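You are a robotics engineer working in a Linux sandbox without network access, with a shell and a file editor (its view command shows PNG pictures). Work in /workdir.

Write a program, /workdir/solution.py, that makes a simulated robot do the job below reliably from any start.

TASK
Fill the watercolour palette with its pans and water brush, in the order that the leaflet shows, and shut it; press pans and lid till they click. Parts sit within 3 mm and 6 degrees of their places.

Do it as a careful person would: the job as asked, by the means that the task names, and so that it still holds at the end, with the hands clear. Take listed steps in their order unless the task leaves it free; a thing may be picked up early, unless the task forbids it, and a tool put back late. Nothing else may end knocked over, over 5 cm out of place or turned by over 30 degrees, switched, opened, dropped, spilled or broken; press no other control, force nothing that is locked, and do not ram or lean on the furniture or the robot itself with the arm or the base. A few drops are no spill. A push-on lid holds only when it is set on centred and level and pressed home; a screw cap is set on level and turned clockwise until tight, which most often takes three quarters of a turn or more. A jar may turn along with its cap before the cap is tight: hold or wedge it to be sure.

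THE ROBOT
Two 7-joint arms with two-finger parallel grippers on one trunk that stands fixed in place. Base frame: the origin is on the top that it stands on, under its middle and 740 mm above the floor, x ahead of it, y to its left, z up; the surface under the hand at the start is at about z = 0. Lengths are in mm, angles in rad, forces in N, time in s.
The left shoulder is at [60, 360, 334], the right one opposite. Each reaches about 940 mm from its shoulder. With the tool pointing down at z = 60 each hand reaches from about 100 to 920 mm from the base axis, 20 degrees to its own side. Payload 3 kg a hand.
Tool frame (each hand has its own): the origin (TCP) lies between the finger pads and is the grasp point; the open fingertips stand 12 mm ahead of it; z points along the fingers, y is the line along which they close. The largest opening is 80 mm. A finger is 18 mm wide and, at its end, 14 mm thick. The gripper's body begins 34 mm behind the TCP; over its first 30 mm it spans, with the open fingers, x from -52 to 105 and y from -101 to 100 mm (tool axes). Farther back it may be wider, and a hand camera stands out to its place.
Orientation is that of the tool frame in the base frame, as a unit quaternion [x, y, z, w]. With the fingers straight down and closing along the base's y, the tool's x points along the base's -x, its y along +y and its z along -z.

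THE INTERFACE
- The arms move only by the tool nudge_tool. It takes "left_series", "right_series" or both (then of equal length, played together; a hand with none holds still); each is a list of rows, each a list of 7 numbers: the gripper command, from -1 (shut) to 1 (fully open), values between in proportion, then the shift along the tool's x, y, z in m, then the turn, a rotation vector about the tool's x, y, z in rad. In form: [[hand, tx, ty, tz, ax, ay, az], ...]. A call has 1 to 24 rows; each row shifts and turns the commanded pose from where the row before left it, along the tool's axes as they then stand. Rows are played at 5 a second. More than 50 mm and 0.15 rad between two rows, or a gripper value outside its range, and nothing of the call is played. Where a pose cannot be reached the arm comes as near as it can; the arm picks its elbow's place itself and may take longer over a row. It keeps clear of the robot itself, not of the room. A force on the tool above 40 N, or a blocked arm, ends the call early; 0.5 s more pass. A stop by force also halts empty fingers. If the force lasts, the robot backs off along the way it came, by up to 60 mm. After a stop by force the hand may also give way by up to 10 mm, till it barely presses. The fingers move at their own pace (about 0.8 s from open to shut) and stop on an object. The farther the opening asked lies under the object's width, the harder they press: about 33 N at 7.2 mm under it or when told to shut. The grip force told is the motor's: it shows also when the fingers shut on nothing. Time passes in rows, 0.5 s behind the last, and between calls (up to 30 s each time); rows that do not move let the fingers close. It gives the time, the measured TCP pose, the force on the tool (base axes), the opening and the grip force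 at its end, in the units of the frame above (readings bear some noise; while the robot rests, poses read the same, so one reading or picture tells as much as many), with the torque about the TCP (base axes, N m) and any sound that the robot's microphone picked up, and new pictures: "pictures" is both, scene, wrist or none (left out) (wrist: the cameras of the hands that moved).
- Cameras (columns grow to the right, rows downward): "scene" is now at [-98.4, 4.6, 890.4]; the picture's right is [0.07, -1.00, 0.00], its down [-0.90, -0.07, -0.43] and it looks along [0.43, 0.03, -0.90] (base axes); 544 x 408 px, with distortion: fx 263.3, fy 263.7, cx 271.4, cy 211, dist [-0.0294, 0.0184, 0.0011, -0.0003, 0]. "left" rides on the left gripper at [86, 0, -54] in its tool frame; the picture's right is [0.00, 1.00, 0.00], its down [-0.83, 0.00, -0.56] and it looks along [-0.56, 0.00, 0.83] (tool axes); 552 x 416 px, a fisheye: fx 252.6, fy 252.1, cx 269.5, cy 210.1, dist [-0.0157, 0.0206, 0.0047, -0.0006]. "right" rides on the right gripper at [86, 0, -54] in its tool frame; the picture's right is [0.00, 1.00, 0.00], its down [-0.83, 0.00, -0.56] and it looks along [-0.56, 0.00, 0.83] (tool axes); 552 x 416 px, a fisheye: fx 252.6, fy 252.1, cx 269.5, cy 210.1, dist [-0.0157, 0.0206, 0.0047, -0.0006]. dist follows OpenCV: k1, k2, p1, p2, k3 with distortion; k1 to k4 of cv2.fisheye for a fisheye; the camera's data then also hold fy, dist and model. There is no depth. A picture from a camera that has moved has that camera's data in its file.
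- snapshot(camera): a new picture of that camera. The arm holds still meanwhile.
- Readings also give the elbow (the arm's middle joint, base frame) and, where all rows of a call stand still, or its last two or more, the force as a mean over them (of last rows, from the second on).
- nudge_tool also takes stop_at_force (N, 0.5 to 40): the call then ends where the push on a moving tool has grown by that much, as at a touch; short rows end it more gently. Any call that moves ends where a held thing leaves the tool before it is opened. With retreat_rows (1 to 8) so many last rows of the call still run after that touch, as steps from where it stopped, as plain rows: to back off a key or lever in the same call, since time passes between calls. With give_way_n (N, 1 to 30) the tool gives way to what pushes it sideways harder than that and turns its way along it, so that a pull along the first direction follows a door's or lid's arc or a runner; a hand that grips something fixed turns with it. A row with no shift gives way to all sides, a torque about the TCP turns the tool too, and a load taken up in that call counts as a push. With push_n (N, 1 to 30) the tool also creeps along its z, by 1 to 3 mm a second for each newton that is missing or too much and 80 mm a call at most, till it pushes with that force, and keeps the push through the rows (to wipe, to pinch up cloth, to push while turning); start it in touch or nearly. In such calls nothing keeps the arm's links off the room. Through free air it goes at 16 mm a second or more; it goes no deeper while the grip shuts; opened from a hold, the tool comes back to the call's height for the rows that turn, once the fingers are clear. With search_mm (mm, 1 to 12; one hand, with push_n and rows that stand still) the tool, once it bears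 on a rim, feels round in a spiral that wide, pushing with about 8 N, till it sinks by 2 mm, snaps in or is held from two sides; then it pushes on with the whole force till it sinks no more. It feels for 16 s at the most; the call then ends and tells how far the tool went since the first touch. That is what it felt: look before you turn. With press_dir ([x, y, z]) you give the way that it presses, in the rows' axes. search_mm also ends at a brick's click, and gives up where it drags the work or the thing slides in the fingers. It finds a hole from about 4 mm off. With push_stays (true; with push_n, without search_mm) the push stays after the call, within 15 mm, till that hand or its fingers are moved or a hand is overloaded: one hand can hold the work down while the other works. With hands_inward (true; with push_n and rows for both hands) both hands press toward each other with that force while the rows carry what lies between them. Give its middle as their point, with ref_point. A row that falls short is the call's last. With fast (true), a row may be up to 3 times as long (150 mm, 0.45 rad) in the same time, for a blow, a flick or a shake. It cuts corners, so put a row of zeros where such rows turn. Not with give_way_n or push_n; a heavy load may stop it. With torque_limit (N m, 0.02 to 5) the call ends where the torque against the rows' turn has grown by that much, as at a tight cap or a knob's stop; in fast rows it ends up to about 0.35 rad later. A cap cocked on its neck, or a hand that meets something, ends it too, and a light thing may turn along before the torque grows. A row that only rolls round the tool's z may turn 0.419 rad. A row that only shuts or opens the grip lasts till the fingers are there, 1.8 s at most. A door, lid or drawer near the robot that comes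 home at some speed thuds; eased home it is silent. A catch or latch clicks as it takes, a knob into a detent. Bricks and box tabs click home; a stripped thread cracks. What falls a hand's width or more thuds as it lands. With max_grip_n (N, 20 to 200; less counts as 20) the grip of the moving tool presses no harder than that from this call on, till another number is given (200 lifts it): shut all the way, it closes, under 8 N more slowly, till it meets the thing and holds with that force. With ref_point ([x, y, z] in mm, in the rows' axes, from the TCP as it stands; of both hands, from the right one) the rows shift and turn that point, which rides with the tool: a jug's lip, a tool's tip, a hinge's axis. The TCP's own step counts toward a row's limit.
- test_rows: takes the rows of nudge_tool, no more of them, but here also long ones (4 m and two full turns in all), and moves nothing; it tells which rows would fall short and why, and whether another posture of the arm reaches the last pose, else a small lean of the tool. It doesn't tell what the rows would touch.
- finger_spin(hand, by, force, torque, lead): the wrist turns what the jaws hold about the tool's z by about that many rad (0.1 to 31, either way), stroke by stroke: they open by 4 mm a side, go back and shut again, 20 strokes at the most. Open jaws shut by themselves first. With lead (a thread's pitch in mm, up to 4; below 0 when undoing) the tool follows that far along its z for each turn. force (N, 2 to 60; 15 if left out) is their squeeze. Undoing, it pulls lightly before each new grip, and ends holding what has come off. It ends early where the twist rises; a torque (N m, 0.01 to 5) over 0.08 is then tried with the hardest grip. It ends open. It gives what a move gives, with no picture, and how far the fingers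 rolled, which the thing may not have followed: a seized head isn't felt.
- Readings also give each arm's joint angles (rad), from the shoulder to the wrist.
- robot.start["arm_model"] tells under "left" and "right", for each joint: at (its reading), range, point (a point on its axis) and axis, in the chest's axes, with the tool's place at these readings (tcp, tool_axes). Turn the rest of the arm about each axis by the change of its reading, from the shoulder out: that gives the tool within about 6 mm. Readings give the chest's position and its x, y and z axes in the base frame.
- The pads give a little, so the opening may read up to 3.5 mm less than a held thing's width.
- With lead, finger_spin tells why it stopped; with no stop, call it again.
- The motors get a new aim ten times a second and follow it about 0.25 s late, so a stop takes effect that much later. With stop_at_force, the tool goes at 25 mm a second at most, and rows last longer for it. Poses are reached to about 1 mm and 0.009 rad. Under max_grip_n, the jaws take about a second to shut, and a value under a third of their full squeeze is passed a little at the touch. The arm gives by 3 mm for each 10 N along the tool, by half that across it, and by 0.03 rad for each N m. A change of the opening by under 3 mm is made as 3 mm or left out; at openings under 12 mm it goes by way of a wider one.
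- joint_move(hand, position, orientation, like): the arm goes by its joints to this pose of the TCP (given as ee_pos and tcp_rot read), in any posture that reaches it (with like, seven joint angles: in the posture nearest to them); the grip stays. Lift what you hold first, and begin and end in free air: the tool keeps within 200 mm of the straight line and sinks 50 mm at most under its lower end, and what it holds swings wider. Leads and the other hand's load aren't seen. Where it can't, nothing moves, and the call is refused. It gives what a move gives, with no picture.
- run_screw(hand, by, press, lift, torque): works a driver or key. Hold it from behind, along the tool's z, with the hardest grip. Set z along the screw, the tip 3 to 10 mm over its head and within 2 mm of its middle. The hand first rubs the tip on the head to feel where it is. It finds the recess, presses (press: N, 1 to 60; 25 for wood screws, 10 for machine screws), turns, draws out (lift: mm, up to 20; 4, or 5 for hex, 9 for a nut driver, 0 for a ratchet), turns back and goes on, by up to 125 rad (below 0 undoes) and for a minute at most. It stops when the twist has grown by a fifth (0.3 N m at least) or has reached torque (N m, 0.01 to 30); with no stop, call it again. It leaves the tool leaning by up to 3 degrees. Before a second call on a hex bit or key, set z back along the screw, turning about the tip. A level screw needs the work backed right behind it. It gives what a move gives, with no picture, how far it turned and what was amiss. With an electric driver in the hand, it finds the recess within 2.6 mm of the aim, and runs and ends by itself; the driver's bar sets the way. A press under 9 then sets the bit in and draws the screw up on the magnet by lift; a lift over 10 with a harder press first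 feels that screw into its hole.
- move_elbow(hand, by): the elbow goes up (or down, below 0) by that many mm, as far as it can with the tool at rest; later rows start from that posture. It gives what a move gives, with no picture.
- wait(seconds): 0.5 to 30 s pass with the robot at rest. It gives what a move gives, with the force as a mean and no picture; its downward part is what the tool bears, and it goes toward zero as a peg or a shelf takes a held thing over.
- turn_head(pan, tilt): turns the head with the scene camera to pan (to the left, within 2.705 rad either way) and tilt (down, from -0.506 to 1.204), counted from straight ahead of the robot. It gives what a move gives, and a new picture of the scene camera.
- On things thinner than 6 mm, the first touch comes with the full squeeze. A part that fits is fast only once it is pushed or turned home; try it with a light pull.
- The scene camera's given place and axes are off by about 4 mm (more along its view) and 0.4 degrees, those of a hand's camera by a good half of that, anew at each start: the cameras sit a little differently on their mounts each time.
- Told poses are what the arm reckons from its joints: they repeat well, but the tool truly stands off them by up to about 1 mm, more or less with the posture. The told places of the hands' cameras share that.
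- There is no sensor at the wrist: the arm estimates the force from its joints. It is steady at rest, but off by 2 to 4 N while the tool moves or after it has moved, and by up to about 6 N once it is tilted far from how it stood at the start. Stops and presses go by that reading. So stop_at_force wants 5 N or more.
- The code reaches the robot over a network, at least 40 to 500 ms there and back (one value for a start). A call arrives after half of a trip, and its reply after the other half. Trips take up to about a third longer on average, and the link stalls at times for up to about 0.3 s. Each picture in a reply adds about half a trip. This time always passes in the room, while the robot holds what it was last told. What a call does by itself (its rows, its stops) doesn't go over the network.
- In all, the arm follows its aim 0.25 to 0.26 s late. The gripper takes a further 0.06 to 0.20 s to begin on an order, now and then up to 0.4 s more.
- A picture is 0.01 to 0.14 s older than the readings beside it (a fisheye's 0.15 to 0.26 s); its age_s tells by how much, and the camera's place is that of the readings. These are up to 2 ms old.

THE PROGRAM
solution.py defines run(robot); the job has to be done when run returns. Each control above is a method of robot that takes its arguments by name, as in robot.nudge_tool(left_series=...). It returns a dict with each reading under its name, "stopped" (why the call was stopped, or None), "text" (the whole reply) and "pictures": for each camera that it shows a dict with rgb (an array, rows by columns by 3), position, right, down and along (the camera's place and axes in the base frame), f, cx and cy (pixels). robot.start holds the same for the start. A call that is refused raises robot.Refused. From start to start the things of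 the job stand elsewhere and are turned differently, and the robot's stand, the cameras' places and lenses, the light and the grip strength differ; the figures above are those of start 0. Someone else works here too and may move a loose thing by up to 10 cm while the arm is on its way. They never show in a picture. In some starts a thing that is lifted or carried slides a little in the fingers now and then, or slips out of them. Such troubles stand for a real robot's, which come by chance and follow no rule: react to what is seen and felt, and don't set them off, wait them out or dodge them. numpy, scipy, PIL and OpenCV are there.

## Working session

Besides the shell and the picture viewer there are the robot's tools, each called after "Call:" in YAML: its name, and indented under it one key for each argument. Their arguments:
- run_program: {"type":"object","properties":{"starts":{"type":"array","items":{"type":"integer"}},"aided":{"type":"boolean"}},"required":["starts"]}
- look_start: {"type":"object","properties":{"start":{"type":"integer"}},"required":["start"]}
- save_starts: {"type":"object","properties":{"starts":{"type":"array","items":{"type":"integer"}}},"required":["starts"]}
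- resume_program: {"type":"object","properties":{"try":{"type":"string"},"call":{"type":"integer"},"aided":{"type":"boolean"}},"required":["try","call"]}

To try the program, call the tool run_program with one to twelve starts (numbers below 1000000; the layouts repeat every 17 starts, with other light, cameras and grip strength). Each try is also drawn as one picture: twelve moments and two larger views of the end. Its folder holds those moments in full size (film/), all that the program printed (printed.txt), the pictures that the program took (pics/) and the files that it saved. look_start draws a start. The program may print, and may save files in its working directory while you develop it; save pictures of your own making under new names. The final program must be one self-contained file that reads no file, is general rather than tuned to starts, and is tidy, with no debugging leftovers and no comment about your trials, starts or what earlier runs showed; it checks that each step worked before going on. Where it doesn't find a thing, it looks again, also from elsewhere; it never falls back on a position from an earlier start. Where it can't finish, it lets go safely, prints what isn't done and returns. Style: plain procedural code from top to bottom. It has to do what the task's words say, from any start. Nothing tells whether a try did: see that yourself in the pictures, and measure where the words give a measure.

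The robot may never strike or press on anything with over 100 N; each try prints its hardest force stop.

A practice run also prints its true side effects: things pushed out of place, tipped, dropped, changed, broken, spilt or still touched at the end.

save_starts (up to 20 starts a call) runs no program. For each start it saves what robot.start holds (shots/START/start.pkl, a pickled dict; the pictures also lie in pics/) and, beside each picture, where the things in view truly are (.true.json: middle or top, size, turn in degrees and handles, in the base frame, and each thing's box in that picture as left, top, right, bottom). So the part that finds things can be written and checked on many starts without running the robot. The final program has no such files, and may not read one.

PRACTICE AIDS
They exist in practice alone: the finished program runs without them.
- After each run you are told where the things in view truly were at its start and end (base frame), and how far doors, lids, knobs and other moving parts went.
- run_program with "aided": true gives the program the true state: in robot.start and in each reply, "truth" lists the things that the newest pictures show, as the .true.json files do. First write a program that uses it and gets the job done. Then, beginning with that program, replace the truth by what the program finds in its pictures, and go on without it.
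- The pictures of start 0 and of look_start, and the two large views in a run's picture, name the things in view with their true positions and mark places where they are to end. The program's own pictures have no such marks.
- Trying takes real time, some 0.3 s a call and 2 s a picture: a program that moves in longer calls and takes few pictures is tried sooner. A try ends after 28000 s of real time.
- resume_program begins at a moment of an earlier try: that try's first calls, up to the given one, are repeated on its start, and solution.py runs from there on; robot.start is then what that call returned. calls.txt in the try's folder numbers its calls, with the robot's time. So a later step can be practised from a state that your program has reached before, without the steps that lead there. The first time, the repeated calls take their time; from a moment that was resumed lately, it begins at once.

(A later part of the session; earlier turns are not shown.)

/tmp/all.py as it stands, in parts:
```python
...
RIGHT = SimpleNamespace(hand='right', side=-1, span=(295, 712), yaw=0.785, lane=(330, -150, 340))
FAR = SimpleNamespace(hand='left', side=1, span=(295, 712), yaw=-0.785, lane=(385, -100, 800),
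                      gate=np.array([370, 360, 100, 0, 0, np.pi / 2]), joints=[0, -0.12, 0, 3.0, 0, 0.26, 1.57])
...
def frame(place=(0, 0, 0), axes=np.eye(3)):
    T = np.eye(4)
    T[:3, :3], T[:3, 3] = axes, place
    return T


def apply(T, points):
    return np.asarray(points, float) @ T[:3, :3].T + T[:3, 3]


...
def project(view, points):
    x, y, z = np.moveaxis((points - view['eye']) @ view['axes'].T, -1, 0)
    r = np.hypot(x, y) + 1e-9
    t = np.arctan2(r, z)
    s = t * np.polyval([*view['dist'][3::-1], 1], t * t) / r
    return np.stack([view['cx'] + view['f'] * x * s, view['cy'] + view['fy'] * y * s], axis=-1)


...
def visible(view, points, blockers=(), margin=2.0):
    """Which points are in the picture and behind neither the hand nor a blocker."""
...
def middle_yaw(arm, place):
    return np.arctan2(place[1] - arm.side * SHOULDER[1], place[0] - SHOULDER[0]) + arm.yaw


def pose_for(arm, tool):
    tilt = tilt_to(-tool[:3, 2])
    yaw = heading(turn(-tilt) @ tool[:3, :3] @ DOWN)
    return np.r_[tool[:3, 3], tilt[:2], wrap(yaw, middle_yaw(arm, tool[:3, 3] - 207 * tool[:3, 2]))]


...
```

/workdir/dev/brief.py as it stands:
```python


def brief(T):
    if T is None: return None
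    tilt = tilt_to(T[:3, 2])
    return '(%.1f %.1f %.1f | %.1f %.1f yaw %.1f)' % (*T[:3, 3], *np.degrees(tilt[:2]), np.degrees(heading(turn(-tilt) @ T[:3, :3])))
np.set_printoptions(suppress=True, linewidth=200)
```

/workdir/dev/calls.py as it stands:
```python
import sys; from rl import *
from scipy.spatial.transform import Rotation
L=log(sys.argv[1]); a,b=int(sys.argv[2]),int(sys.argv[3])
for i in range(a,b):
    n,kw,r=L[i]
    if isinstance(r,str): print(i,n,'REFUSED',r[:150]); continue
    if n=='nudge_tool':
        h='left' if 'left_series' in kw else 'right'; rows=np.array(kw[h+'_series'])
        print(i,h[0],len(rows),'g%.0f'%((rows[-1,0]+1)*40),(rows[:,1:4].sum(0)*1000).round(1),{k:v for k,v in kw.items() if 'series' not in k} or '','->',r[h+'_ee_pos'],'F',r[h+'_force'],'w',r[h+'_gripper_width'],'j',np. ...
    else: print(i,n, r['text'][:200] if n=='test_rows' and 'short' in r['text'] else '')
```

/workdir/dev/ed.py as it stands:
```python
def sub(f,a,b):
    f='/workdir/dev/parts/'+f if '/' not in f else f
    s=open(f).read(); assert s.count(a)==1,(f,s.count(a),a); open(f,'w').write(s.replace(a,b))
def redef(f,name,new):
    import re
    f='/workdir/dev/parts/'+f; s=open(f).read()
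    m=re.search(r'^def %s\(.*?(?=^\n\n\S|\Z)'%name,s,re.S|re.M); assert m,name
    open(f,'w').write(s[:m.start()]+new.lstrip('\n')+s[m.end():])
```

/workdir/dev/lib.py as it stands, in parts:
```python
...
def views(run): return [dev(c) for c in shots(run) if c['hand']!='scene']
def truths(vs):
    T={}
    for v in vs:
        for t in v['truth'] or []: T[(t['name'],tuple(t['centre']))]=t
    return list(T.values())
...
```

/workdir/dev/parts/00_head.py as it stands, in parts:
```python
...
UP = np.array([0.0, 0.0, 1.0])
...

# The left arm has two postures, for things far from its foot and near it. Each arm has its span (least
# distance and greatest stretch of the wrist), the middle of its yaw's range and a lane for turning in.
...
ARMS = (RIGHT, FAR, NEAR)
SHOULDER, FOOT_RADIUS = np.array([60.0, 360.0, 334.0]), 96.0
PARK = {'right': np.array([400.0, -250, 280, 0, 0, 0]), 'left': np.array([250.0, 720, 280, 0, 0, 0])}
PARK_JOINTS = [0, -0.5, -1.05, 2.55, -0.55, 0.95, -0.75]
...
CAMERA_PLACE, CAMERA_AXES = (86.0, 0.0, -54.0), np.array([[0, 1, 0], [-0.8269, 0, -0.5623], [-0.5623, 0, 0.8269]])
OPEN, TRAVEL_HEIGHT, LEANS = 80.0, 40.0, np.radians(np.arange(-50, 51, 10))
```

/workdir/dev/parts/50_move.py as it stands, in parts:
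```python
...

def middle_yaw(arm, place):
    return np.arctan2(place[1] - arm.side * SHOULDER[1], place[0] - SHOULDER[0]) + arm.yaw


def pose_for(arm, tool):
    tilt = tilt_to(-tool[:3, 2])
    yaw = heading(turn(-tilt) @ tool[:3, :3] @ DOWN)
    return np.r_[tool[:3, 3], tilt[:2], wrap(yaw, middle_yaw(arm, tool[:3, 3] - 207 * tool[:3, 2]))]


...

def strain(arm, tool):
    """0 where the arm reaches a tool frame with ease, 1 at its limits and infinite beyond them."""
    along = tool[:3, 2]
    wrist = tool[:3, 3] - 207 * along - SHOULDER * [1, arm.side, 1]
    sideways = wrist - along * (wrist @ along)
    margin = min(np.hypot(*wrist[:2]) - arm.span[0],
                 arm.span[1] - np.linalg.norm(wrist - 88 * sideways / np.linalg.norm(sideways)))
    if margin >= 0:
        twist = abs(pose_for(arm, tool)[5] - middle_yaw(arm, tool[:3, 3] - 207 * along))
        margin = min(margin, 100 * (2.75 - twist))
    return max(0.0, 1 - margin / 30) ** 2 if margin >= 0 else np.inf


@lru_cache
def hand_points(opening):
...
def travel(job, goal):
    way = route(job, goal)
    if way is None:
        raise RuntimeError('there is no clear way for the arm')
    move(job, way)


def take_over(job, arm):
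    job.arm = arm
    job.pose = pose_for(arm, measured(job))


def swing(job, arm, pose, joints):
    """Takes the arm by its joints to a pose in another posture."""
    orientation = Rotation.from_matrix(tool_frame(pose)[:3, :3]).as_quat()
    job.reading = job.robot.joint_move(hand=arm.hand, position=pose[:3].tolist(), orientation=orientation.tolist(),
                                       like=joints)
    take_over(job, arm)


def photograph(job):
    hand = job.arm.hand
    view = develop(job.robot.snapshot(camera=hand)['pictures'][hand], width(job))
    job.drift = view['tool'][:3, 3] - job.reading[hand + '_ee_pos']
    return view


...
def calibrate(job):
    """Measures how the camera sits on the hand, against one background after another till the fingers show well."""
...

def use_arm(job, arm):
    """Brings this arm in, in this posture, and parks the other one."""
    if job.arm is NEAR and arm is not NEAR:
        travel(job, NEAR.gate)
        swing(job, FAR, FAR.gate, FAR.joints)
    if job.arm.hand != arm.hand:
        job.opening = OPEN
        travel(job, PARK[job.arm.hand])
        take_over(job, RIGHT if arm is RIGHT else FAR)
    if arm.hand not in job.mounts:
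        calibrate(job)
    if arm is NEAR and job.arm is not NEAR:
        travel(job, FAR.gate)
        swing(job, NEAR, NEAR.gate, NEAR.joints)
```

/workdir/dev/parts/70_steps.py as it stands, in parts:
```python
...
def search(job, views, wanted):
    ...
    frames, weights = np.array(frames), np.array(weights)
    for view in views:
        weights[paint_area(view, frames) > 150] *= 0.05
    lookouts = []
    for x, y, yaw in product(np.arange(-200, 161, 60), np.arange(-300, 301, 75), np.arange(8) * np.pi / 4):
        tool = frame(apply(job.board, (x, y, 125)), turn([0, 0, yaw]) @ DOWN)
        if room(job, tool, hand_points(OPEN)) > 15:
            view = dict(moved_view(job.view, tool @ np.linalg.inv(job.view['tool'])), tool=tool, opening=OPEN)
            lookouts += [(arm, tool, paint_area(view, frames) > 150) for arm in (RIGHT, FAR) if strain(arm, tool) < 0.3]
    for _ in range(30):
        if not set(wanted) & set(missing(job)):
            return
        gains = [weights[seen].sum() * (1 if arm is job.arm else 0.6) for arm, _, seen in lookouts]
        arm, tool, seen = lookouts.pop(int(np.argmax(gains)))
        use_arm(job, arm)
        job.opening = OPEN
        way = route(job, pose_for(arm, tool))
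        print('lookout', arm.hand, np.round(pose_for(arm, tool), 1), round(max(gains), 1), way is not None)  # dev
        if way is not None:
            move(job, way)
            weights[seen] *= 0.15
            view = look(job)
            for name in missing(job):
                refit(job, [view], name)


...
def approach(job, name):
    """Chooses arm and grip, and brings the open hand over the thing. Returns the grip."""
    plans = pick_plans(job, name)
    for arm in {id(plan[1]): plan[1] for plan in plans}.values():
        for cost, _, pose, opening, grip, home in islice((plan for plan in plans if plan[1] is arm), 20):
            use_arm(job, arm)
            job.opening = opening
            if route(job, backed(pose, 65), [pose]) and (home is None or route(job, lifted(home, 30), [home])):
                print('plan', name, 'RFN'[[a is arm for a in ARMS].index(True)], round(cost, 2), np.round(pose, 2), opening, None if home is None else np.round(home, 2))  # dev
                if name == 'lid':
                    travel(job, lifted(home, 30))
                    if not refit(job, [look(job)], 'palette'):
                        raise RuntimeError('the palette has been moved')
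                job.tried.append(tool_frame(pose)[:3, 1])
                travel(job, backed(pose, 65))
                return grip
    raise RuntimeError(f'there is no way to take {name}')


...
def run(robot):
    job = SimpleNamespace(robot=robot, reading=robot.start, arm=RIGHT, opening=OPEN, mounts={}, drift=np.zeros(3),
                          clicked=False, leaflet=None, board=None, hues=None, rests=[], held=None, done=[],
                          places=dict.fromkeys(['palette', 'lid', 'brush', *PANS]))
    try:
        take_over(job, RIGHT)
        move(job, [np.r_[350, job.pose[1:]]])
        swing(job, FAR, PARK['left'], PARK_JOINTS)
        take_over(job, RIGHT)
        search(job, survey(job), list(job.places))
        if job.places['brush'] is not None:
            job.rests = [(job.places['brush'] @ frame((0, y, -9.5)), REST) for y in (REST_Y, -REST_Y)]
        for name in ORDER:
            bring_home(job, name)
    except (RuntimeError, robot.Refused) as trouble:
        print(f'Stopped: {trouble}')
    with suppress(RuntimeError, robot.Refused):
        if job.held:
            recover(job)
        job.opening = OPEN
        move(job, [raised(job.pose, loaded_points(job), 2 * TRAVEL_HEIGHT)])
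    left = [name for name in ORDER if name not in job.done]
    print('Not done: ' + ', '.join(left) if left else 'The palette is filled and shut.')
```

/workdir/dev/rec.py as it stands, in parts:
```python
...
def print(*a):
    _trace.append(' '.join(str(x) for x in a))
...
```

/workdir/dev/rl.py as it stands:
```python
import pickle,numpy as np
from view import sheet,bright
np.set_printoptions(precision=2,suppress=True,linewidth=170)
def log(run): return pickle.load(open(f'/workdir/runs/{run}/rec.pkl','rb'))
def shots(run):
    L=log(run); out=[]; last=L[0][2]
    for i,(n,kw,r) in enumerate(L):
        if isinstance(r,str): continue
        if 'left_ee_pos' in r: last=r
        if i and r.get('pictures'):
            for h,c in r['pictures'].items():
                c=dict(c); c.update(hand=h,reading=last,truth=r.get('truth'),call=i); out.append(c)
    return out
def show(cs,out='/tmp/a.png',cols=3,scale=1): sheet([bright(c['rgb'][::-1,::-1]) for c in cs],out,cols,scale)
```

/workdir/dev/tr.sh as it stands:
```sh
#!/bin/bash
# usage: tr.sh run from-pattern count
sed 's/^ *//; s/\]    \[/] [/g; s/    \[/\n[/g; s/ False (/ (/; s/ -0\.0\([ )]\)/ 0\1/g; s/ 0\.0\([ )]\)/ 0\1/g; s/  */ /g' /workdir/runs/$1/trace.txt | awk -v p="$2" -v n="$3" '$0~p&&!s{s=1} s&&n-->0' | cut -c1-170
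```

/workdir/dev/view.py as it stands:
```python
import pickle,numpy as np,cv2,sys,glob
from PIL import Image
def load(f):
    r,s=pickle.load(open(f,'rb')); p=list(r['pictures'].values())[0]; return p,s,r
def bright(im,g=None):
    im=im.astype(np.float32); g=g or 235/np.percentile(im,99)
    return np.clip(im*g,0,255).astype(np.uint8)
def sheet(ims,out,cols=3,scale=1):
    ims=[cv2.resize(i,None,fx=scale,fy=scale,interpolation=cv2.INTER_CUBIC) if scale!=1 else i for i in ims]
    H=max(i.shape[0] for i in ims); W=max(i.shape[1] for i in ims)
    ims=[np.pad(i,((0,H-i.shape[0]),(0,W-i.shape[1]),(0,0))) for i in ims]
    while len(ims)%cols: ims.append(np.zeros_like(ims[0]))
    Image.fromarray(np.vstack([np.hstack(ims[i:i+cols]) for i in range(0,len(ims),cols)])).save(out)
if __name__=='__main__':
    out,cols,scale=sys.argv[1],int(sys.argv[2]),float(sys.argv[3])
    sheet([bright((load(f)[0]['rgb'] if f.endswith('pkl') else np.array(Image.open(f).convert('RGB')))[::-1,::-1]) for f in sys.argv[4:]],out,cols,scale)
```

```bash
cd /workdir/dev; python calls.py 014_start5 64 67 j; python calls.py 014_start5 341 347 j; python calls.py 014_start5 430 437 j;  python calls.py 014_start5 477 483 j; python - <<'E'
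from rl import *
L=log('014_start5')
for i in (220,221,222,223): print(i,L[i][2]['left_torque'],L[i][2]['left_tcp_rot'],L[i][2]['t'],L[i][2]['text'].split('head pan')[1][20:])
E
cat /workdir/runs/014_start5/printed.txt | tail -20
```

```text
64 l 1 g0 [-0.  -0.3 -0.3]  -> [267.3, 463.4, 36.3] F [-0.1, 0.3, 0.9] w 29.2 j [-0.52, 0.25, 0.39, 2.86, 1.97, -0.1, -0.54]  
65 l 1 g0 [ 0.1 -0.4  1.5]  -> [267.8, 462.9, 34.4] F [-1.2, -0.9, 0.6] w 29.2 j [-0.47, 0.25, 0.34, 2.86, 1.99, -0.09, -0.57]  
66 l 1 g0 [-0.4  0.1  4.7]  -> [267.7, 463.2, 31.5] F [0.2, -0.8, 15.4] w 29.2 j [-0.51, 0.27, 0.37, 2.86, 1.96, -0.09, -0.55]  
341 l 1 g0 [-0.  -0.  -7.8]  -> [266.2, 463.0, 36.3] F [-0.6, 0.1, 1.1] w 29.2 j [-1.16, 0.35, 0.99, 3.01, 1.34, -0.3, 0.04]  
342 l 1 g0 [-0.4 -1.4  1.3]  -> [268.9, 463.4, 35.9] F [-0.6, 1.0, -0.8] w 29.2 j [-1.12, 0.33, 0.95, 2.99, 1.39, -0.27, -0.01]  
343 l 1 g0 [-0.1  1.3  2.6]  -> [266.9, 463.3, 33.2] F [-0.1, -0.3, -1.2] w 29.2 j [-1.17, 0.37, 0.98, 3.0, 1.32, -0.3, 0.04]  
344 l 1 g0 [-0.2 -0.7  5. ]  -> [267.3, 464.0, 29.2] F [-0.9, -2.4, 10.6] w 29.2 j [-1.17, 0.41, 0.96, 3.0, 1.28, -0.35, 0.06]  
345 l 1 g0 [-0.  -0.   2.5]  -> [267.9, 463.6, 28.6] F [-0.7, -1.5, 0.3] w 29.2 j [-1.15, 0.41, 0.95, 2.99, 1.3, -0.34, 0.05] stopped in row 1 (left hand): the force on the tool passed its limit at 48 N (the readings 
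346 l 1 g0 [  0.1   0.1 -28.2]  -> [268.3, 464.3, 56.3] F [0.8, -1.0, 0.4] w 29.2 j [-1.22, 0.32, 1.04, 2.86, 1.96, -0.3, -0.6]  
430 l 1 g0 [0.3 0.4 3.9] {'stop_at_force': 15} -> [267.7, 461.7, 35.9] F [-0.9, -0.4, 1.9] w 29.2 j [-1.17, 0.37, 1.0, 2.99, 1.4, -0.32, -0.02]  
431 l 1 g0 [-0.3  0.4 -0.3]  -> [266.9, 462.3, 35.7] F [-1.1, -0.9, 0.9] w 29.2 j [-1.2, 0.37, 1.01, 3.0, 1.36, -0.3, -0.0]  
432 l 1 g0 [ 0.3 -0.4  1.2]  -> [267.0, 462.3, 34.9] F [-0.7, 0.6, 0.9] w 29.2 j [-1.14, 0.36, 0.97, 2.98, 1.42, -0.29, -0.05]  
433 l 1 g0 [ 0.2 -0.3  5.5]  -> [267.3, 461.8, 30.8] F [-0.6, -0.6, 2.2] w 29.2 j [-1.21, 0.42, 1.0, 3.0, 1.28, -0.35, 0.05]  
434 l 1 g0 [-0.   0.   2.5]  -> [267.8, 462.0, 28.8] F [-1.8, -1.7, -1.3] w 29.2 j [-1.2, 0.43, 0.99, 3.0, 1.28, -0.36, 0.05] stopped in row 1 (left hand): the force on the tool passed its limit at 50 N (the readings 
435 l 1 g0 [  0.2  -0.2 -28. ]  -> [267.0, 461.6, 28.7] F [-1.5, -1.7, 0.8] w 29.2 j [-1.21, 0.43, 0.99, 3.0, 1.27, -0.36, 0.06] stopped in row 1 (left hand): the force on the tool passed its limit at 40 N (the readings 
436 test_rows 
477 l 1 g0 [-0.2  0.3  3.7] {'stop_at_force': 15} -> [267.7, 463.1, 35.0] F [-1.3, -1.3, 0.0] w 28.9 j [-0.48, 0.25, 0.36, 2.87, 1.94, -0.1, -0.51]  
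478 l 1 g0 [-0.  -0.4 -1.4]  -> [267.6, 462.7, 36.7] F [-0.5, -1.1, 0.5] w 28.9 j [-0.57, 0.24, 0.44, 2.88, 1.89, -0.1, -0.46]  
479 l 1 g0 [-0.4 -0.5  2. ]  -> [268.6, 463.4, 34.7] F [-0.6, -1.0, 0.3] w 28.9 j [-0.5, 0.25, 0.38, 2.87, 1.92, -0.1, -0.5]  
480 l 1 g0 [0.3 0.5 5.1]  -> [267.6, 463.7, 30.6] F [2.4, -0.7, 7.6] w 28.9 j [-0.37, 0.27, 0.24, 2.85, 2.01, -0.07, -0.58]  SNAP
481 l 1 g0 [-0.  -0.  -1.5]  -> [267.6, 463.7, 30.6] F [1.1, -0.4, 2.7] w 28.9 j [-0.37, 0.27, 0.24, 2.85, 2.01, -0.07, -0.57]  
482 l 1 g38 [0. 0. 0.]  -> [267.6, 463.6, 30.5] F [-0.5, -1.4, -0.8] w 37.7 j [-0.37, 0.27, 0.24, 2.85, 2.01, -0.07, -0.58]  
220 [0.29, -0.03, -0.02] [0.71, -0.705, 0.003, -0.001] 278.3 6]
stops so far: 1, the hardest at 40 N
221 [0.11, -0.15, -0.09] [0.71, -0.704, 0.003, 0.0] 279.0 6]
stops so far: 1, the hardest at 40 N
222 [0.28, -0.03, -0.14] [0.71, -0.704, 0.001, 0.002] 279.9 6]
stops so far: 2, the hardest at 40 N
stopped in row 1 (left hand): the force on the tool passed its limit at 40 N (the readings are from after the stop); the commanded pose is now the measured one
223 [0.28, 0.09, -0.28] [0.711, -0.703, 0.002, 0.002] 280.5 6]
stops so far: 3, the hardest at 40 N
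stopped in row 1 (left hand): the force on the tool passed its limit at 40 N (the readings are from after the stop); the commanded pose is now the measured one
pan 1: stopped in row 1 (left hand): the force on the tool passed its limit at 48 N (the readings are from after the stop); the commanded pose is now the measured one; looking again
pan 1: stopped in row 1 (left hand): the force on the tool passed its limit at 50 N (the readings are from after the stop); the commanded pose is now the measured one; looking again
pan 2: stopped in row 2 (left hand): the held thing left the tool; the commanded pose is now the measured one; looking again
Stopped: pan 2 could not be brought home
Not done: pan 2, pan 3, pan 4, pan 5, pan 6, pan 7, brush, lid
```

```bash
cd /workdir/dev; python - <<'E'
from lib import *
vs=views('014_start5')
P=np.array([192,570,6.])
c=[(np.linalg.norm(v['eye']-P),i) for i,v in enumerate(vs) if i>93 and visible(v,P[None])[0]]
print(sorted(c)[:10]); ims=[]
for d,i in sorted(c)[:3]+sorted(c)[-1:]:
    v=vs[i]; u=project(v,P[None])[0].astype(int); im=np.pad(bright(v['rgb']),((60,60),(60,60),(0,0)))[u[1]:u[1]+120,u[0]:u[0]+120]; ims.append(im)
    print([t for t in v['truth'] if np.linalg.norm(t['centre']-P)<10])
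import glob,json
for s in range(0,17,2):
    f=glob.glob(f'/workdir/shots/{s}/pics/*right.png')
    if f: ims.append(cv2.resize(np.array(Image.open(f[0]).convert('RGB')),(160,120)))
sheet(ims,'/tmp/a.png',4,2)
print(open(glob.glob('/workdir/shots/0/pics/*right.true.json')[0]).read()[:1500])
E
```

```text
[(np.float64(133.17751311689221), 98), (np.float64(155.95377520278242), 96), (np.float64(163.8731826748965), 97), (np.float64(183.60661752780044), 116), (np.float64(220.55534452830653), 106), (np.float64(228.7324200895011), 123), (np.float64(252.447796583769), 103), (np.float64(257.2120914731654), 114), (np.float64(282.73524718365064), 129), (np.float64(314.0502666771675), 111)]
[]
[]
[]
[{'name': 'watercolour pan', 'centre': [192.0, 570.0, 6.0], 'size': [19.0, 30.0, 12.0], 'yaw': -143.0, 'tilt': 180, 'foot_top_z': [0.0, 12.0]}]
{"time_s": 0.0, "things": [{"name": "water brush", "centre": [436.0, 140.0, 24.0], "size": [12.0, 12.0, 166.0], "yaw": -180.0, "tilt": 90, "foot_top_z": [17.0, 31.0], "box": [299, 86, 432, 113]}, {"name": "watercolour pan", "centre": [235.0, -87.0, 12.0], "size": [19.0, 30.0, 12.0], "yaw": 156.0, "tilt": 0, "foot_top_z": [6.0, 18.0], "box": [144, -75, 186, -46]}, {"name": "watercolour pan", "centre": [228.0, 308.0, 12.0], "size": [19.0, 30.0, 12.0], "yaw": 96.0, "tilt": 0, "foot_top_z": [6.0, 18.0], "box": [472, -37, 506, -7]}, {"name": "watercolour pan", "centre": [244.0, -33.0, 12.0], "size": [19.0, 30.0, 12.0], "yaw": -159.0, "tilt": 0, "foot_top_z": [6.0, 18.0], "box": [193, -79, 233, -50]}, {"name": "watercolour pan", "centre": [396.0, 329.0, 12.0], "size": [19.0, 30.0, 12.0], "yaw": -135.0, "tilt": 0, "foot_top_z": [6.0, 18.0], "box": [471, 73, 499, 106]}, {"name": "watercolour pan", "centre": [355.0, -3.0, 12.0], "size": [19.0, 30.0, 12.0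], "yaw": -105.0, "tilt": 0, "foot_top_z": [6.0, 18.0], "box": [232, 7, 255, 36]}, {"name": "watercolour pan", "centre": [446.0, 296.0, 12.0], "size": [19.0, 30.0, 12.0], "yaw": 103.0, "tilt": 0, "foot_top_z": [6.0, 18.0], "box": [452, 106, 473, 134]}, {"name": "watercolour pan", "centre": [436.0, 247.0, 12.0], "size": [19.0, 30.0, 12.0], "yaw": -98.0, "tilt": 0, "foot_top_z": [6.0, 18.0], "box": [425, 93, 452, 122]}, {"name": "palette lid", "centre": [360.0, 140.0, 16.0], "size": [188.0, 60.0, 20.0], "yaw": -90.0, "tilt": 0, "foot_top
```

View /tmp/a.png

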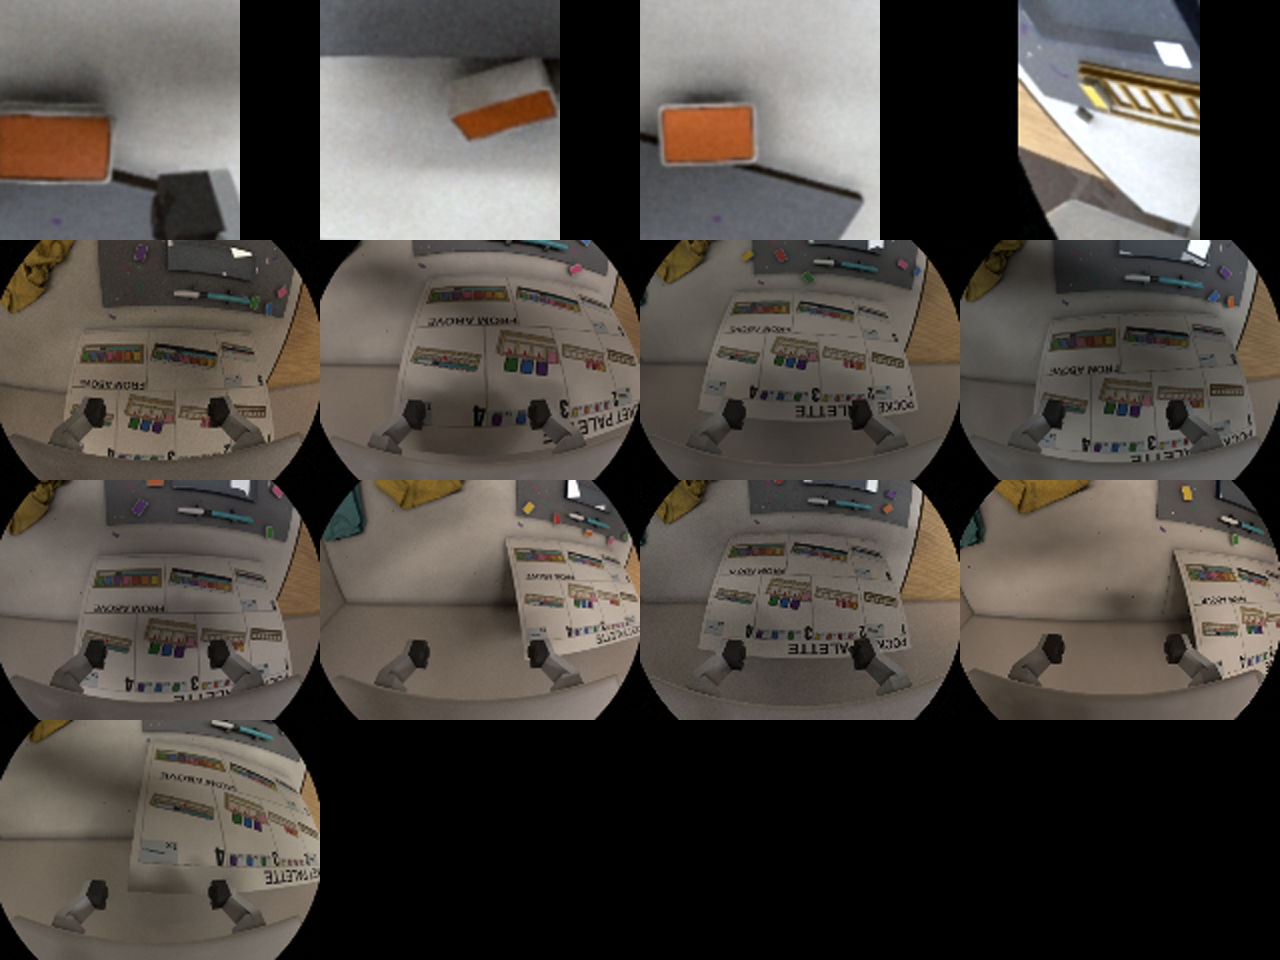

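```bash
cd /workdir/dev; python - <<'E'
from lib import *
ims=[]
for run in ('014_start5','012_start3'):
    vs=views(run)
    P=[np.array(t['centre']) for t in truths(vs) if 'pan' in t['name'] and t['tilt']>150]; print(P); P=P[-1]
    first=min(i for i,v in enumerate(vs) for t in v['truth'] if 'pan' in t['name'] and t['tilt']>150)
    c=[(round(np.linalg.norm(v['eye']-P)),i) for i,v in enumerate(vs) if i>=first and visible(v,P[None])[0]]
    print(first,sorted(c)[:10])
    for d,i in sorted(c)[:4]:
        v=vs[i]; u=project(v,P[None])[0].astype(int); im=np.pad(bright(v['rgb']),((40,40),(40,40),(0,0)))[u[1]:u[1]+80,u[0]:u[0]+80]; ims.append(im)
sheet(ims,'/tmp/a.png',4,3)
E
```

```text
[array([192., 570.,   6.])]
99 [(184, 116), (221, 106), (229, 123), (252, 103), (257, 114), (283, 129), (314, 111), (321, 120), (328, 118), (353, 101)]
[array([226., 471.,   6.])]
64 [(216, 73), (219, 90), (236, 70), (257, 85), (274, 80), (288, 94), (298, 66), (335, 92), (352, 84), (403, 65)]
```

View /tmp/a.png

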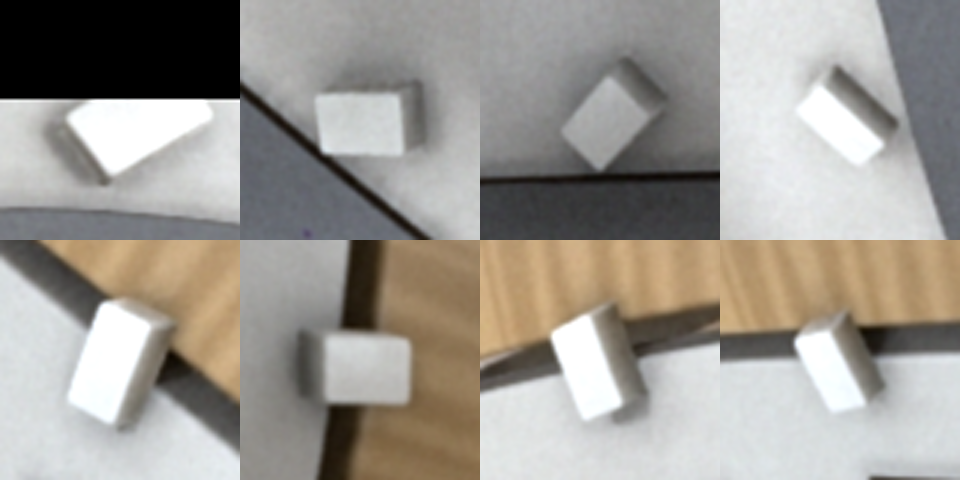

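```bash
cd /workdir/dev; ./tr.sh 014_start6 'DONE pan 6' 400 | grep -v 'refit \(pan [1-6]\|lid\|brush\|palette\)' | head -24; echo; grep -n 'pan 7' /workdir/runs/014_start6/trace.txt | head -5 | cut -c1-150; ./tr.sh 014_start7 'DONE pan 7' 14;  python - <<'E'
from lib import *
for run in ('013_start3','014_start1','014_start2','014_start4','014_start7'):
    L=log(run); D=[]
    for i,(n,kw,r) in enumerate(L):
        if n=='nudge_tool' and not isinstance(r,str):
            h='left' if 'left_series' in kw else 'right'; arm=FAR if h=='left' else RIGHT
            T=frame(r[h+'_ee_pos'],Rotation.from_quat(r[h+'_tcp_rot']).as_matrix()); p=pose_for(arm,T)
            tw=p[5]-middle_yaw(arm,T[:3,3]-207*T[:3,2]); j=r[h+'_joint angles']
            D.append((h=='right',r[h+'_elbow'][2],tw,j[6],j[4],np.hypot(*p[3:5]),i))
    D=np.array(D); R=D[D[:,0]==1]
    k=np.argsort(R[:,1])[:3]
    print(run,'elbow z pct',np.percentile(R[:,1],[0,10,50,90]),'j7 resid pct',np.percentile(R[:,3]-0.785+R[:,2],[0,10,50,90,100]),'max twist',np.abs(R[:,2]).max().round(2),'\n lowest',R[k][:,1:].round(2).tolist())
E
```

```text
DONE pan 6 473.2
refit pan 7 0 False None
lookout right [437.8 190.3 127.9 0. -0. 3.1] 33.7 True
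[pic 90 call 383] refit pan 7 0 False None
lookout right [197.8 191. 128.1 0. -0. 0. ] 24.8 True
[pic 91 call 387] refit pan 7 0 False None
lookout right [ 316.9 -109.3 127.5 0. -0. 2.4] 21.5 True
[pic 92 call 390] refit pan 7 0 False None
lookout left [378.6 490.5 128.4 0. -0. -0.8] 13.5 True
[pic 93 call 395] refit pan 7 0 False None
lookout left [438.2 340.3 128.1 0. -0. -3.1] 13.6 True
[pic 94 call 398] refit pan 7 0 False None
lookout left [437.3 40.3 127.7 0. -0. -3.1] 11.7 True
[pic 95 call 401] refit pan 7 0 False None
lookout left [197.3 41. 127.8 0. -0. 0. ] 8.0 True
[pic 96 call 405] refit pan 7 0 False None
lookout left [378.4 415.5 128.3 0. -0. -1.6] 3.8 True
[pic 97 call 408] refit pan 7 0 False None
lookout left [ 376.9 -109.5 127.5 0. -0. 0.8] 3.6 False
lookout left [ 436.9 -109.7 127.5 0. -0. 0.8] 3.1 True
[pic 98 call 413] refit pan 7 0 False None
lookout left [437.6 115.3 127.8 0. -0. -3.1] 2.0 True
[pic 99 call 417] refit pan 7 0 False None
lookout left [137.1 -33.8 127.7 0. -0. -4.7] 1.7 True

14:   refit pan 7 0 False None
16:      [pic 7 call 26] refit pan 7 0 False None
18:      [pic 8 call 30] refit pan 7 0 False None
20:      [pic 9 call 33] refit pan 7 0 False None
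24:      [pic 11 call 40] refit pan 7 0 False None
DONE pan 7 486.2
brush: there is no way to take brush; looking again
[pic 72 call 375] [pic 73 call 378] [pic 74 call 381] refit palette 0.64 (258.1 291.2 12.0 | 0 -0.2 yaw 0.1)
refit lid 0.79 (387.1 338.1 15.1 | 0.4 -1.8 yaw -0.8)
refit brush 0 True (434.0 290.8 24.7 | 0.7 0 yaw 0.4)
plan brush R 1.16 [434.33 234.68 33.92 -0.16 -0. 1.58] 30 [241.19 235.12 38.71 -0.17 -0. 1.57] [pic 75 call 386] refit brush 0.94 (434.9 294.7 19.5 | 2.6 0 yaw 0.1)
brush: there is no way to take brush; looking again
[pic 76 call 390] [pic 77 call 393] [pic 78 call 396] refit palette 0.62 (258.1 290.8 11.4 | 0.1 -0.1 yaw 0)
refit lid 0.73 (386.9 337.8 15.0 | 0.5 -1.7 yaw -0.7)
refit brush 0 True (433.9 290.5 24.4 | 0.6 0 yaw 0.4)
plan brush R 1.66 [434.28 234.42 33.66 -0.16 -0. 1.58] 30 [241.11 234.78 38.1 -0.17 -0. 1.57] [pic 79 call 401] refit brush 0.98 (435.1 291.1 24.0 | 1.1 0 yaw 0.3)
[pic 80 call 403] refit brush 0.95 (434.9 291.1 24.0 | 1.0 0 yaw 0.1)
held brush 10.8 (-56.5 0 0 | 0 170.0 yaw -90.0)
[pic 81 call 407] grip brush 0.92 36 (-0.1 0 0 | -0.7 0 yaw 0.3)
013_start3 elbow z pct [402.9  480.16 535.   611.62] j7 resid pct [-2.6  -2.05 -1.6  -1.25 -0.85] max twist 2.32 
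 lowest [[402.9, -0.44, -0.13, -0.47, 0.01, 42.0], [402.9, -0.44, -0.13, -0.47, 0.01, 43.0], [409.1, -2.02, 1.33, -0.21, 0.01, 31.0]]
014_start1 elbow z pct [350.1  470.3  515.05 609.14] j7 resid pct [-2.27 -1.97 -1.59 -1.25 -0.85] max twist 2.17 
 lowest [[350.1, -1.21, 0.32, 0.31, 0.0, 238.0], [353.0, -1.2, 0.31, 0.31, 0.01, 239.0], [369.9, -1.21, 0.32, 0.31, 0.0, 236.0]]
014_start2 elbow z pct [346.9  430.38 515.1  603.86] j7 resid pct [-2.42 -2.18 -2.03 -1.37 -0.85] max twist 2.27 
 lowest [[346.9, -1.51, 0.4, 0.92, 0.09, 225.0], [347.1, -1.8, 0.71, 1.32, 0.87, 137.0], [348.0, -1.51, 0.4, 0.92, 0.1, 226.0]]
014_start4 elbow z pct [286.2 353.  458.9 590.8] j7 resid pct [-1.62 -1.44 -0.98 -0.87 -0.72] max twist 2.66 
 lowest [[286.2, -0.5, 0.21, -1.72, 0.0, 42.0], [286.2, -0.5, 0.22, -1.72, 0.0, 40.0], [294.2, -0.51, 0.22, -1.68, 0.0, 43.0]]
014_start7 elbow z pct [410.   454.28 515.9  618.66] j7 resid pct [-1.87 -1.79 -1.58 -1.45 -0.85] max twist 2.19 
 lowest [[410.0, -0.51, -0.15, -0.27, 0.01, 43.0], [410.0, -0.51, -0.15, -0.27, 0.01, 41.0], [410.8, -0.52, -0.15, -0.27, 0.01, 40.0]]
```

```bash
cd /workdir/dev; cp -r parts /workdir/dev/parts_v014; cat t6.py; python - <<'E'
from ed import *
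import re
h=open('parts/00_head.py').read()
a=h.index('# The left arm has two postures'); b=h.index('SHOULDER, FOOT_RADIUS')
h=h[:a]+'''# Each arm has the middle of its yaw's range, and a lane (x, least y, greatest y) along which it turns freely.
RIGHT = SimpleNamespace(hand='right', side=-1, yaw=0.785, lane=(330, -150, 340))
LEFT = SimpleNamespace(hand='left', side=1, yaw=-0.785, lane=(385, -100, 800))
'''+h[b:]
h=h.replace("SHOULDER, FOOT_RADIUS = np.array([60.0, 360.0, 334.0]), 96.0","SHOULDER, FOOT_RADIUS = np.array([60.0, 360.0, 334.0]), 96.0\nUPPER_ARM, FOREARM, WRIST_OFFSET, HAND_LENGTH = 326.6, 392.8, 88.0, 207.0")
h=h.replace("np.radians(np.arange(-50, 51, 10))","np.radians(np.arange(-22.5, 53, 7.5))")
open('parts/00_head.py','w').write(h)
redef('50_move.py','middle_yaw','''
def middle_yaw(arm, place):
    return np.arctan2(place[1] - arm.side * SHOULDER[1], place[0] - SHOULDER[0]) + arm.yaw
''')
sub('50_move.py',"middle_yaw(arm, tool[:3, 3] - 207 * tool[:3, 2]))]","middle_yaw(arm, apply(tool, -HAND_LENGTH * UP)))]")
redef('50_move.py','strain','''
def strain(arm, tool):
    """0 where the arm reaches a tool frame with ease, 1 at the limits of its joints and infinite beyond them."""
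    wrist = apply(tool, -HAND_LENGTH * UP)
    span = wrist - SHOULDER * [1, arm.side, 1]
    ahead = span @ tool[:3, 2]
    aside = np.sqrt(span @ span - ahead ** 2) - WRIST_OFFSET
    stretch = np.hypot(ahead, aside)
    margin = min(stretch - 230, 712 - stretch)
    if margin >= 0:
        bend = np.arctan2(aside, ahead) - np.arccos((FOREARM ** 2 + stretch ** 2 - UPPER_ARM ** 2) / (2 * FOREARM * stretch))
        margin = min(margin, 100 * (bend + 0.2), 60 * (2.75 - abs(pose_for(arm, tool)[5] - middle_yaw(arm, wrist))))
    return max(0.0, 1 - margin / 30) ** 2 if margin >= 0 else np.inf
''')
s=open('parts/50_move.py').read()
a=s.index('def swing('); b=s.index('def photograph')
s=s[:a]+s[b:]
open('parts/50_move.py','w').write(s)
redef('50_move.py','use_arm','''
def use_arm(job, arm):
    """Brings this arm in with its elbow well up, and parks the other one."""
    if job.arm is not arm:
        job.opening = OPEN
        travel(job, PARK[job.arm.hand])
        take_over(job, arm)
    if job.reading[arm.hand + '_elbow'][2] < 420:
        job.reading = job.robot.move_elbow(hand=arm.hand, by=150)
    if arm.hand not in job.mounts:
        calibrate(job)
''')
sub('70_steps.py',"        swing(job, FAR, PARK['left'], PARK_JOINTS)\n        take_over(job, RIGHT)\n","""        job.reading = robot.joint_move(hand='left', position=PARK['left'][:3].tolist(), orientation=[0, 1, 0, 0],
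                                       like=PARK_JOINTS)
""")
sub('70_steps.py',"(RIGHT, FAR)","(RIGHT, LEFT)")
sub('70_steps.py',"'RFN'[[a is arm for a in ARMS].index(True)]","arm.hand")
E
sed -i 's/in ARMS/in (RIGHT, LEFT)/' parts/60_plan.py; grep -n 'FAR\|NEAR\|ARMS\|LEANS' parts/*.py
```

```text
# planner on the true layouts
from lib import *
import json,time,sys
def layout(s):
    th={}
    for c in ['scene','right','left']:
        for t in json.load(open(f'/workdir/shots/{s}/pics/000_{c}.true.json'))['things']: th.setdefault((t['name'],tuple(t['centre'])),t)
    g=lambda n:[t for k,t in sorted(th.items()) if k[0].endswith(n)]
    B=g('board')[0]['centre']; L=g('leaflet')[0]
    job=newjob(board=level(B[0],B[1],3,0),leaflet=leaflet_frame(L['centre'][0]-96,np.radians(L['yaw']+90),0.47,L['centre'][1]))
    job.places.update(palette=level(B[0]-80,B[1],11,0),lid=level(B[0]+20,B[1],16,0),brush=level(B[0]+96,B[1],24,0))
    job.rests=[(job.places['brush'] @ frame((0, y, -9.5)), REST) for y in (REST_Y, -REST_Y)]
    for n,t in zip(PANS,g(' pan')):
        R=turn([0,0,np.radians(t['yaw']-90)]); c=np.array(t['centre'],float); d=c[:2]-B[:2]
        if t['tilt']:
            out=np.r_[np.eye(2)[(np.abs(d)-BOARD[:2]/2).argmax()]*np.sign(d),0]
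            R=turn(np.cross(UP,out)*np.radians(t['tilt']))@R
        job.places[n]=frame(c,R)
    return job
if __name__=='__main__':
  for s in map(int,sys.argv[1:]):
    job=layout(s); print('==',s)
    for n in ORDER:
        t0=time.time(); P=pick_plans(job,n)
        if not P: print(n,brief(job.places[n]),'NONE'); continue
        c,arm,pose,o,grip,home=P[0]
        ex=''
        if home is None:
            j=SimpleNamespace(**vars(job)); j.arm=arm; j.held=n; j.grip=grip; j.source=job.places[n]; j.pose=pose; j.reading={arm.hand+'_gripper_width':o-15}
            w=next(ways_down(j)); ex='down %.1f %s'%(w[0],w[1])
        else: ex='home %s'%home
        print(n,brief(job.places[n]),len(P),'RFN'[[a is arm for a in ARMS].index(True)],'%.1f'%c,pose,o,ex,'%.1fs'%(time.time()-t0))
        job.done.append(n); del job.places[n]
parts/00_head.py:48:OPEN, TRAVEL_HEIGHT, LEANS = 80.0, 40.0, np.radians(np.arange(-22.5, 53, 7.5))
parts/20_cam.py:65:    out = cv2.remap(image, p[..., 0], p[..., 1], cv2.INTER_LINEAR, borderMode=cv2.BORDER_REPLICATE)
parts/60_plan.py:20:        options = product(axes, (0, 0.35, -0.35, 0.7, -0.7), (0,), (0,), LEANS, (1, 4), (15, 9))
parts/60_plan.py:22:        options = product((0,), (0,), (0, 15, -15, 30, -30), (0,), LEANS[3:-3], (1,), (20,))
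parts/60_plan.py:24:        options = product((0,), (0,), (0, 10, -10, 20, -20, 56, -56), (0, 0.17, -0.17, 0.3, -0.3), LEANS[3:-3],
parts/60_plan.py:74:    for lean in LEANS[3:]:
```

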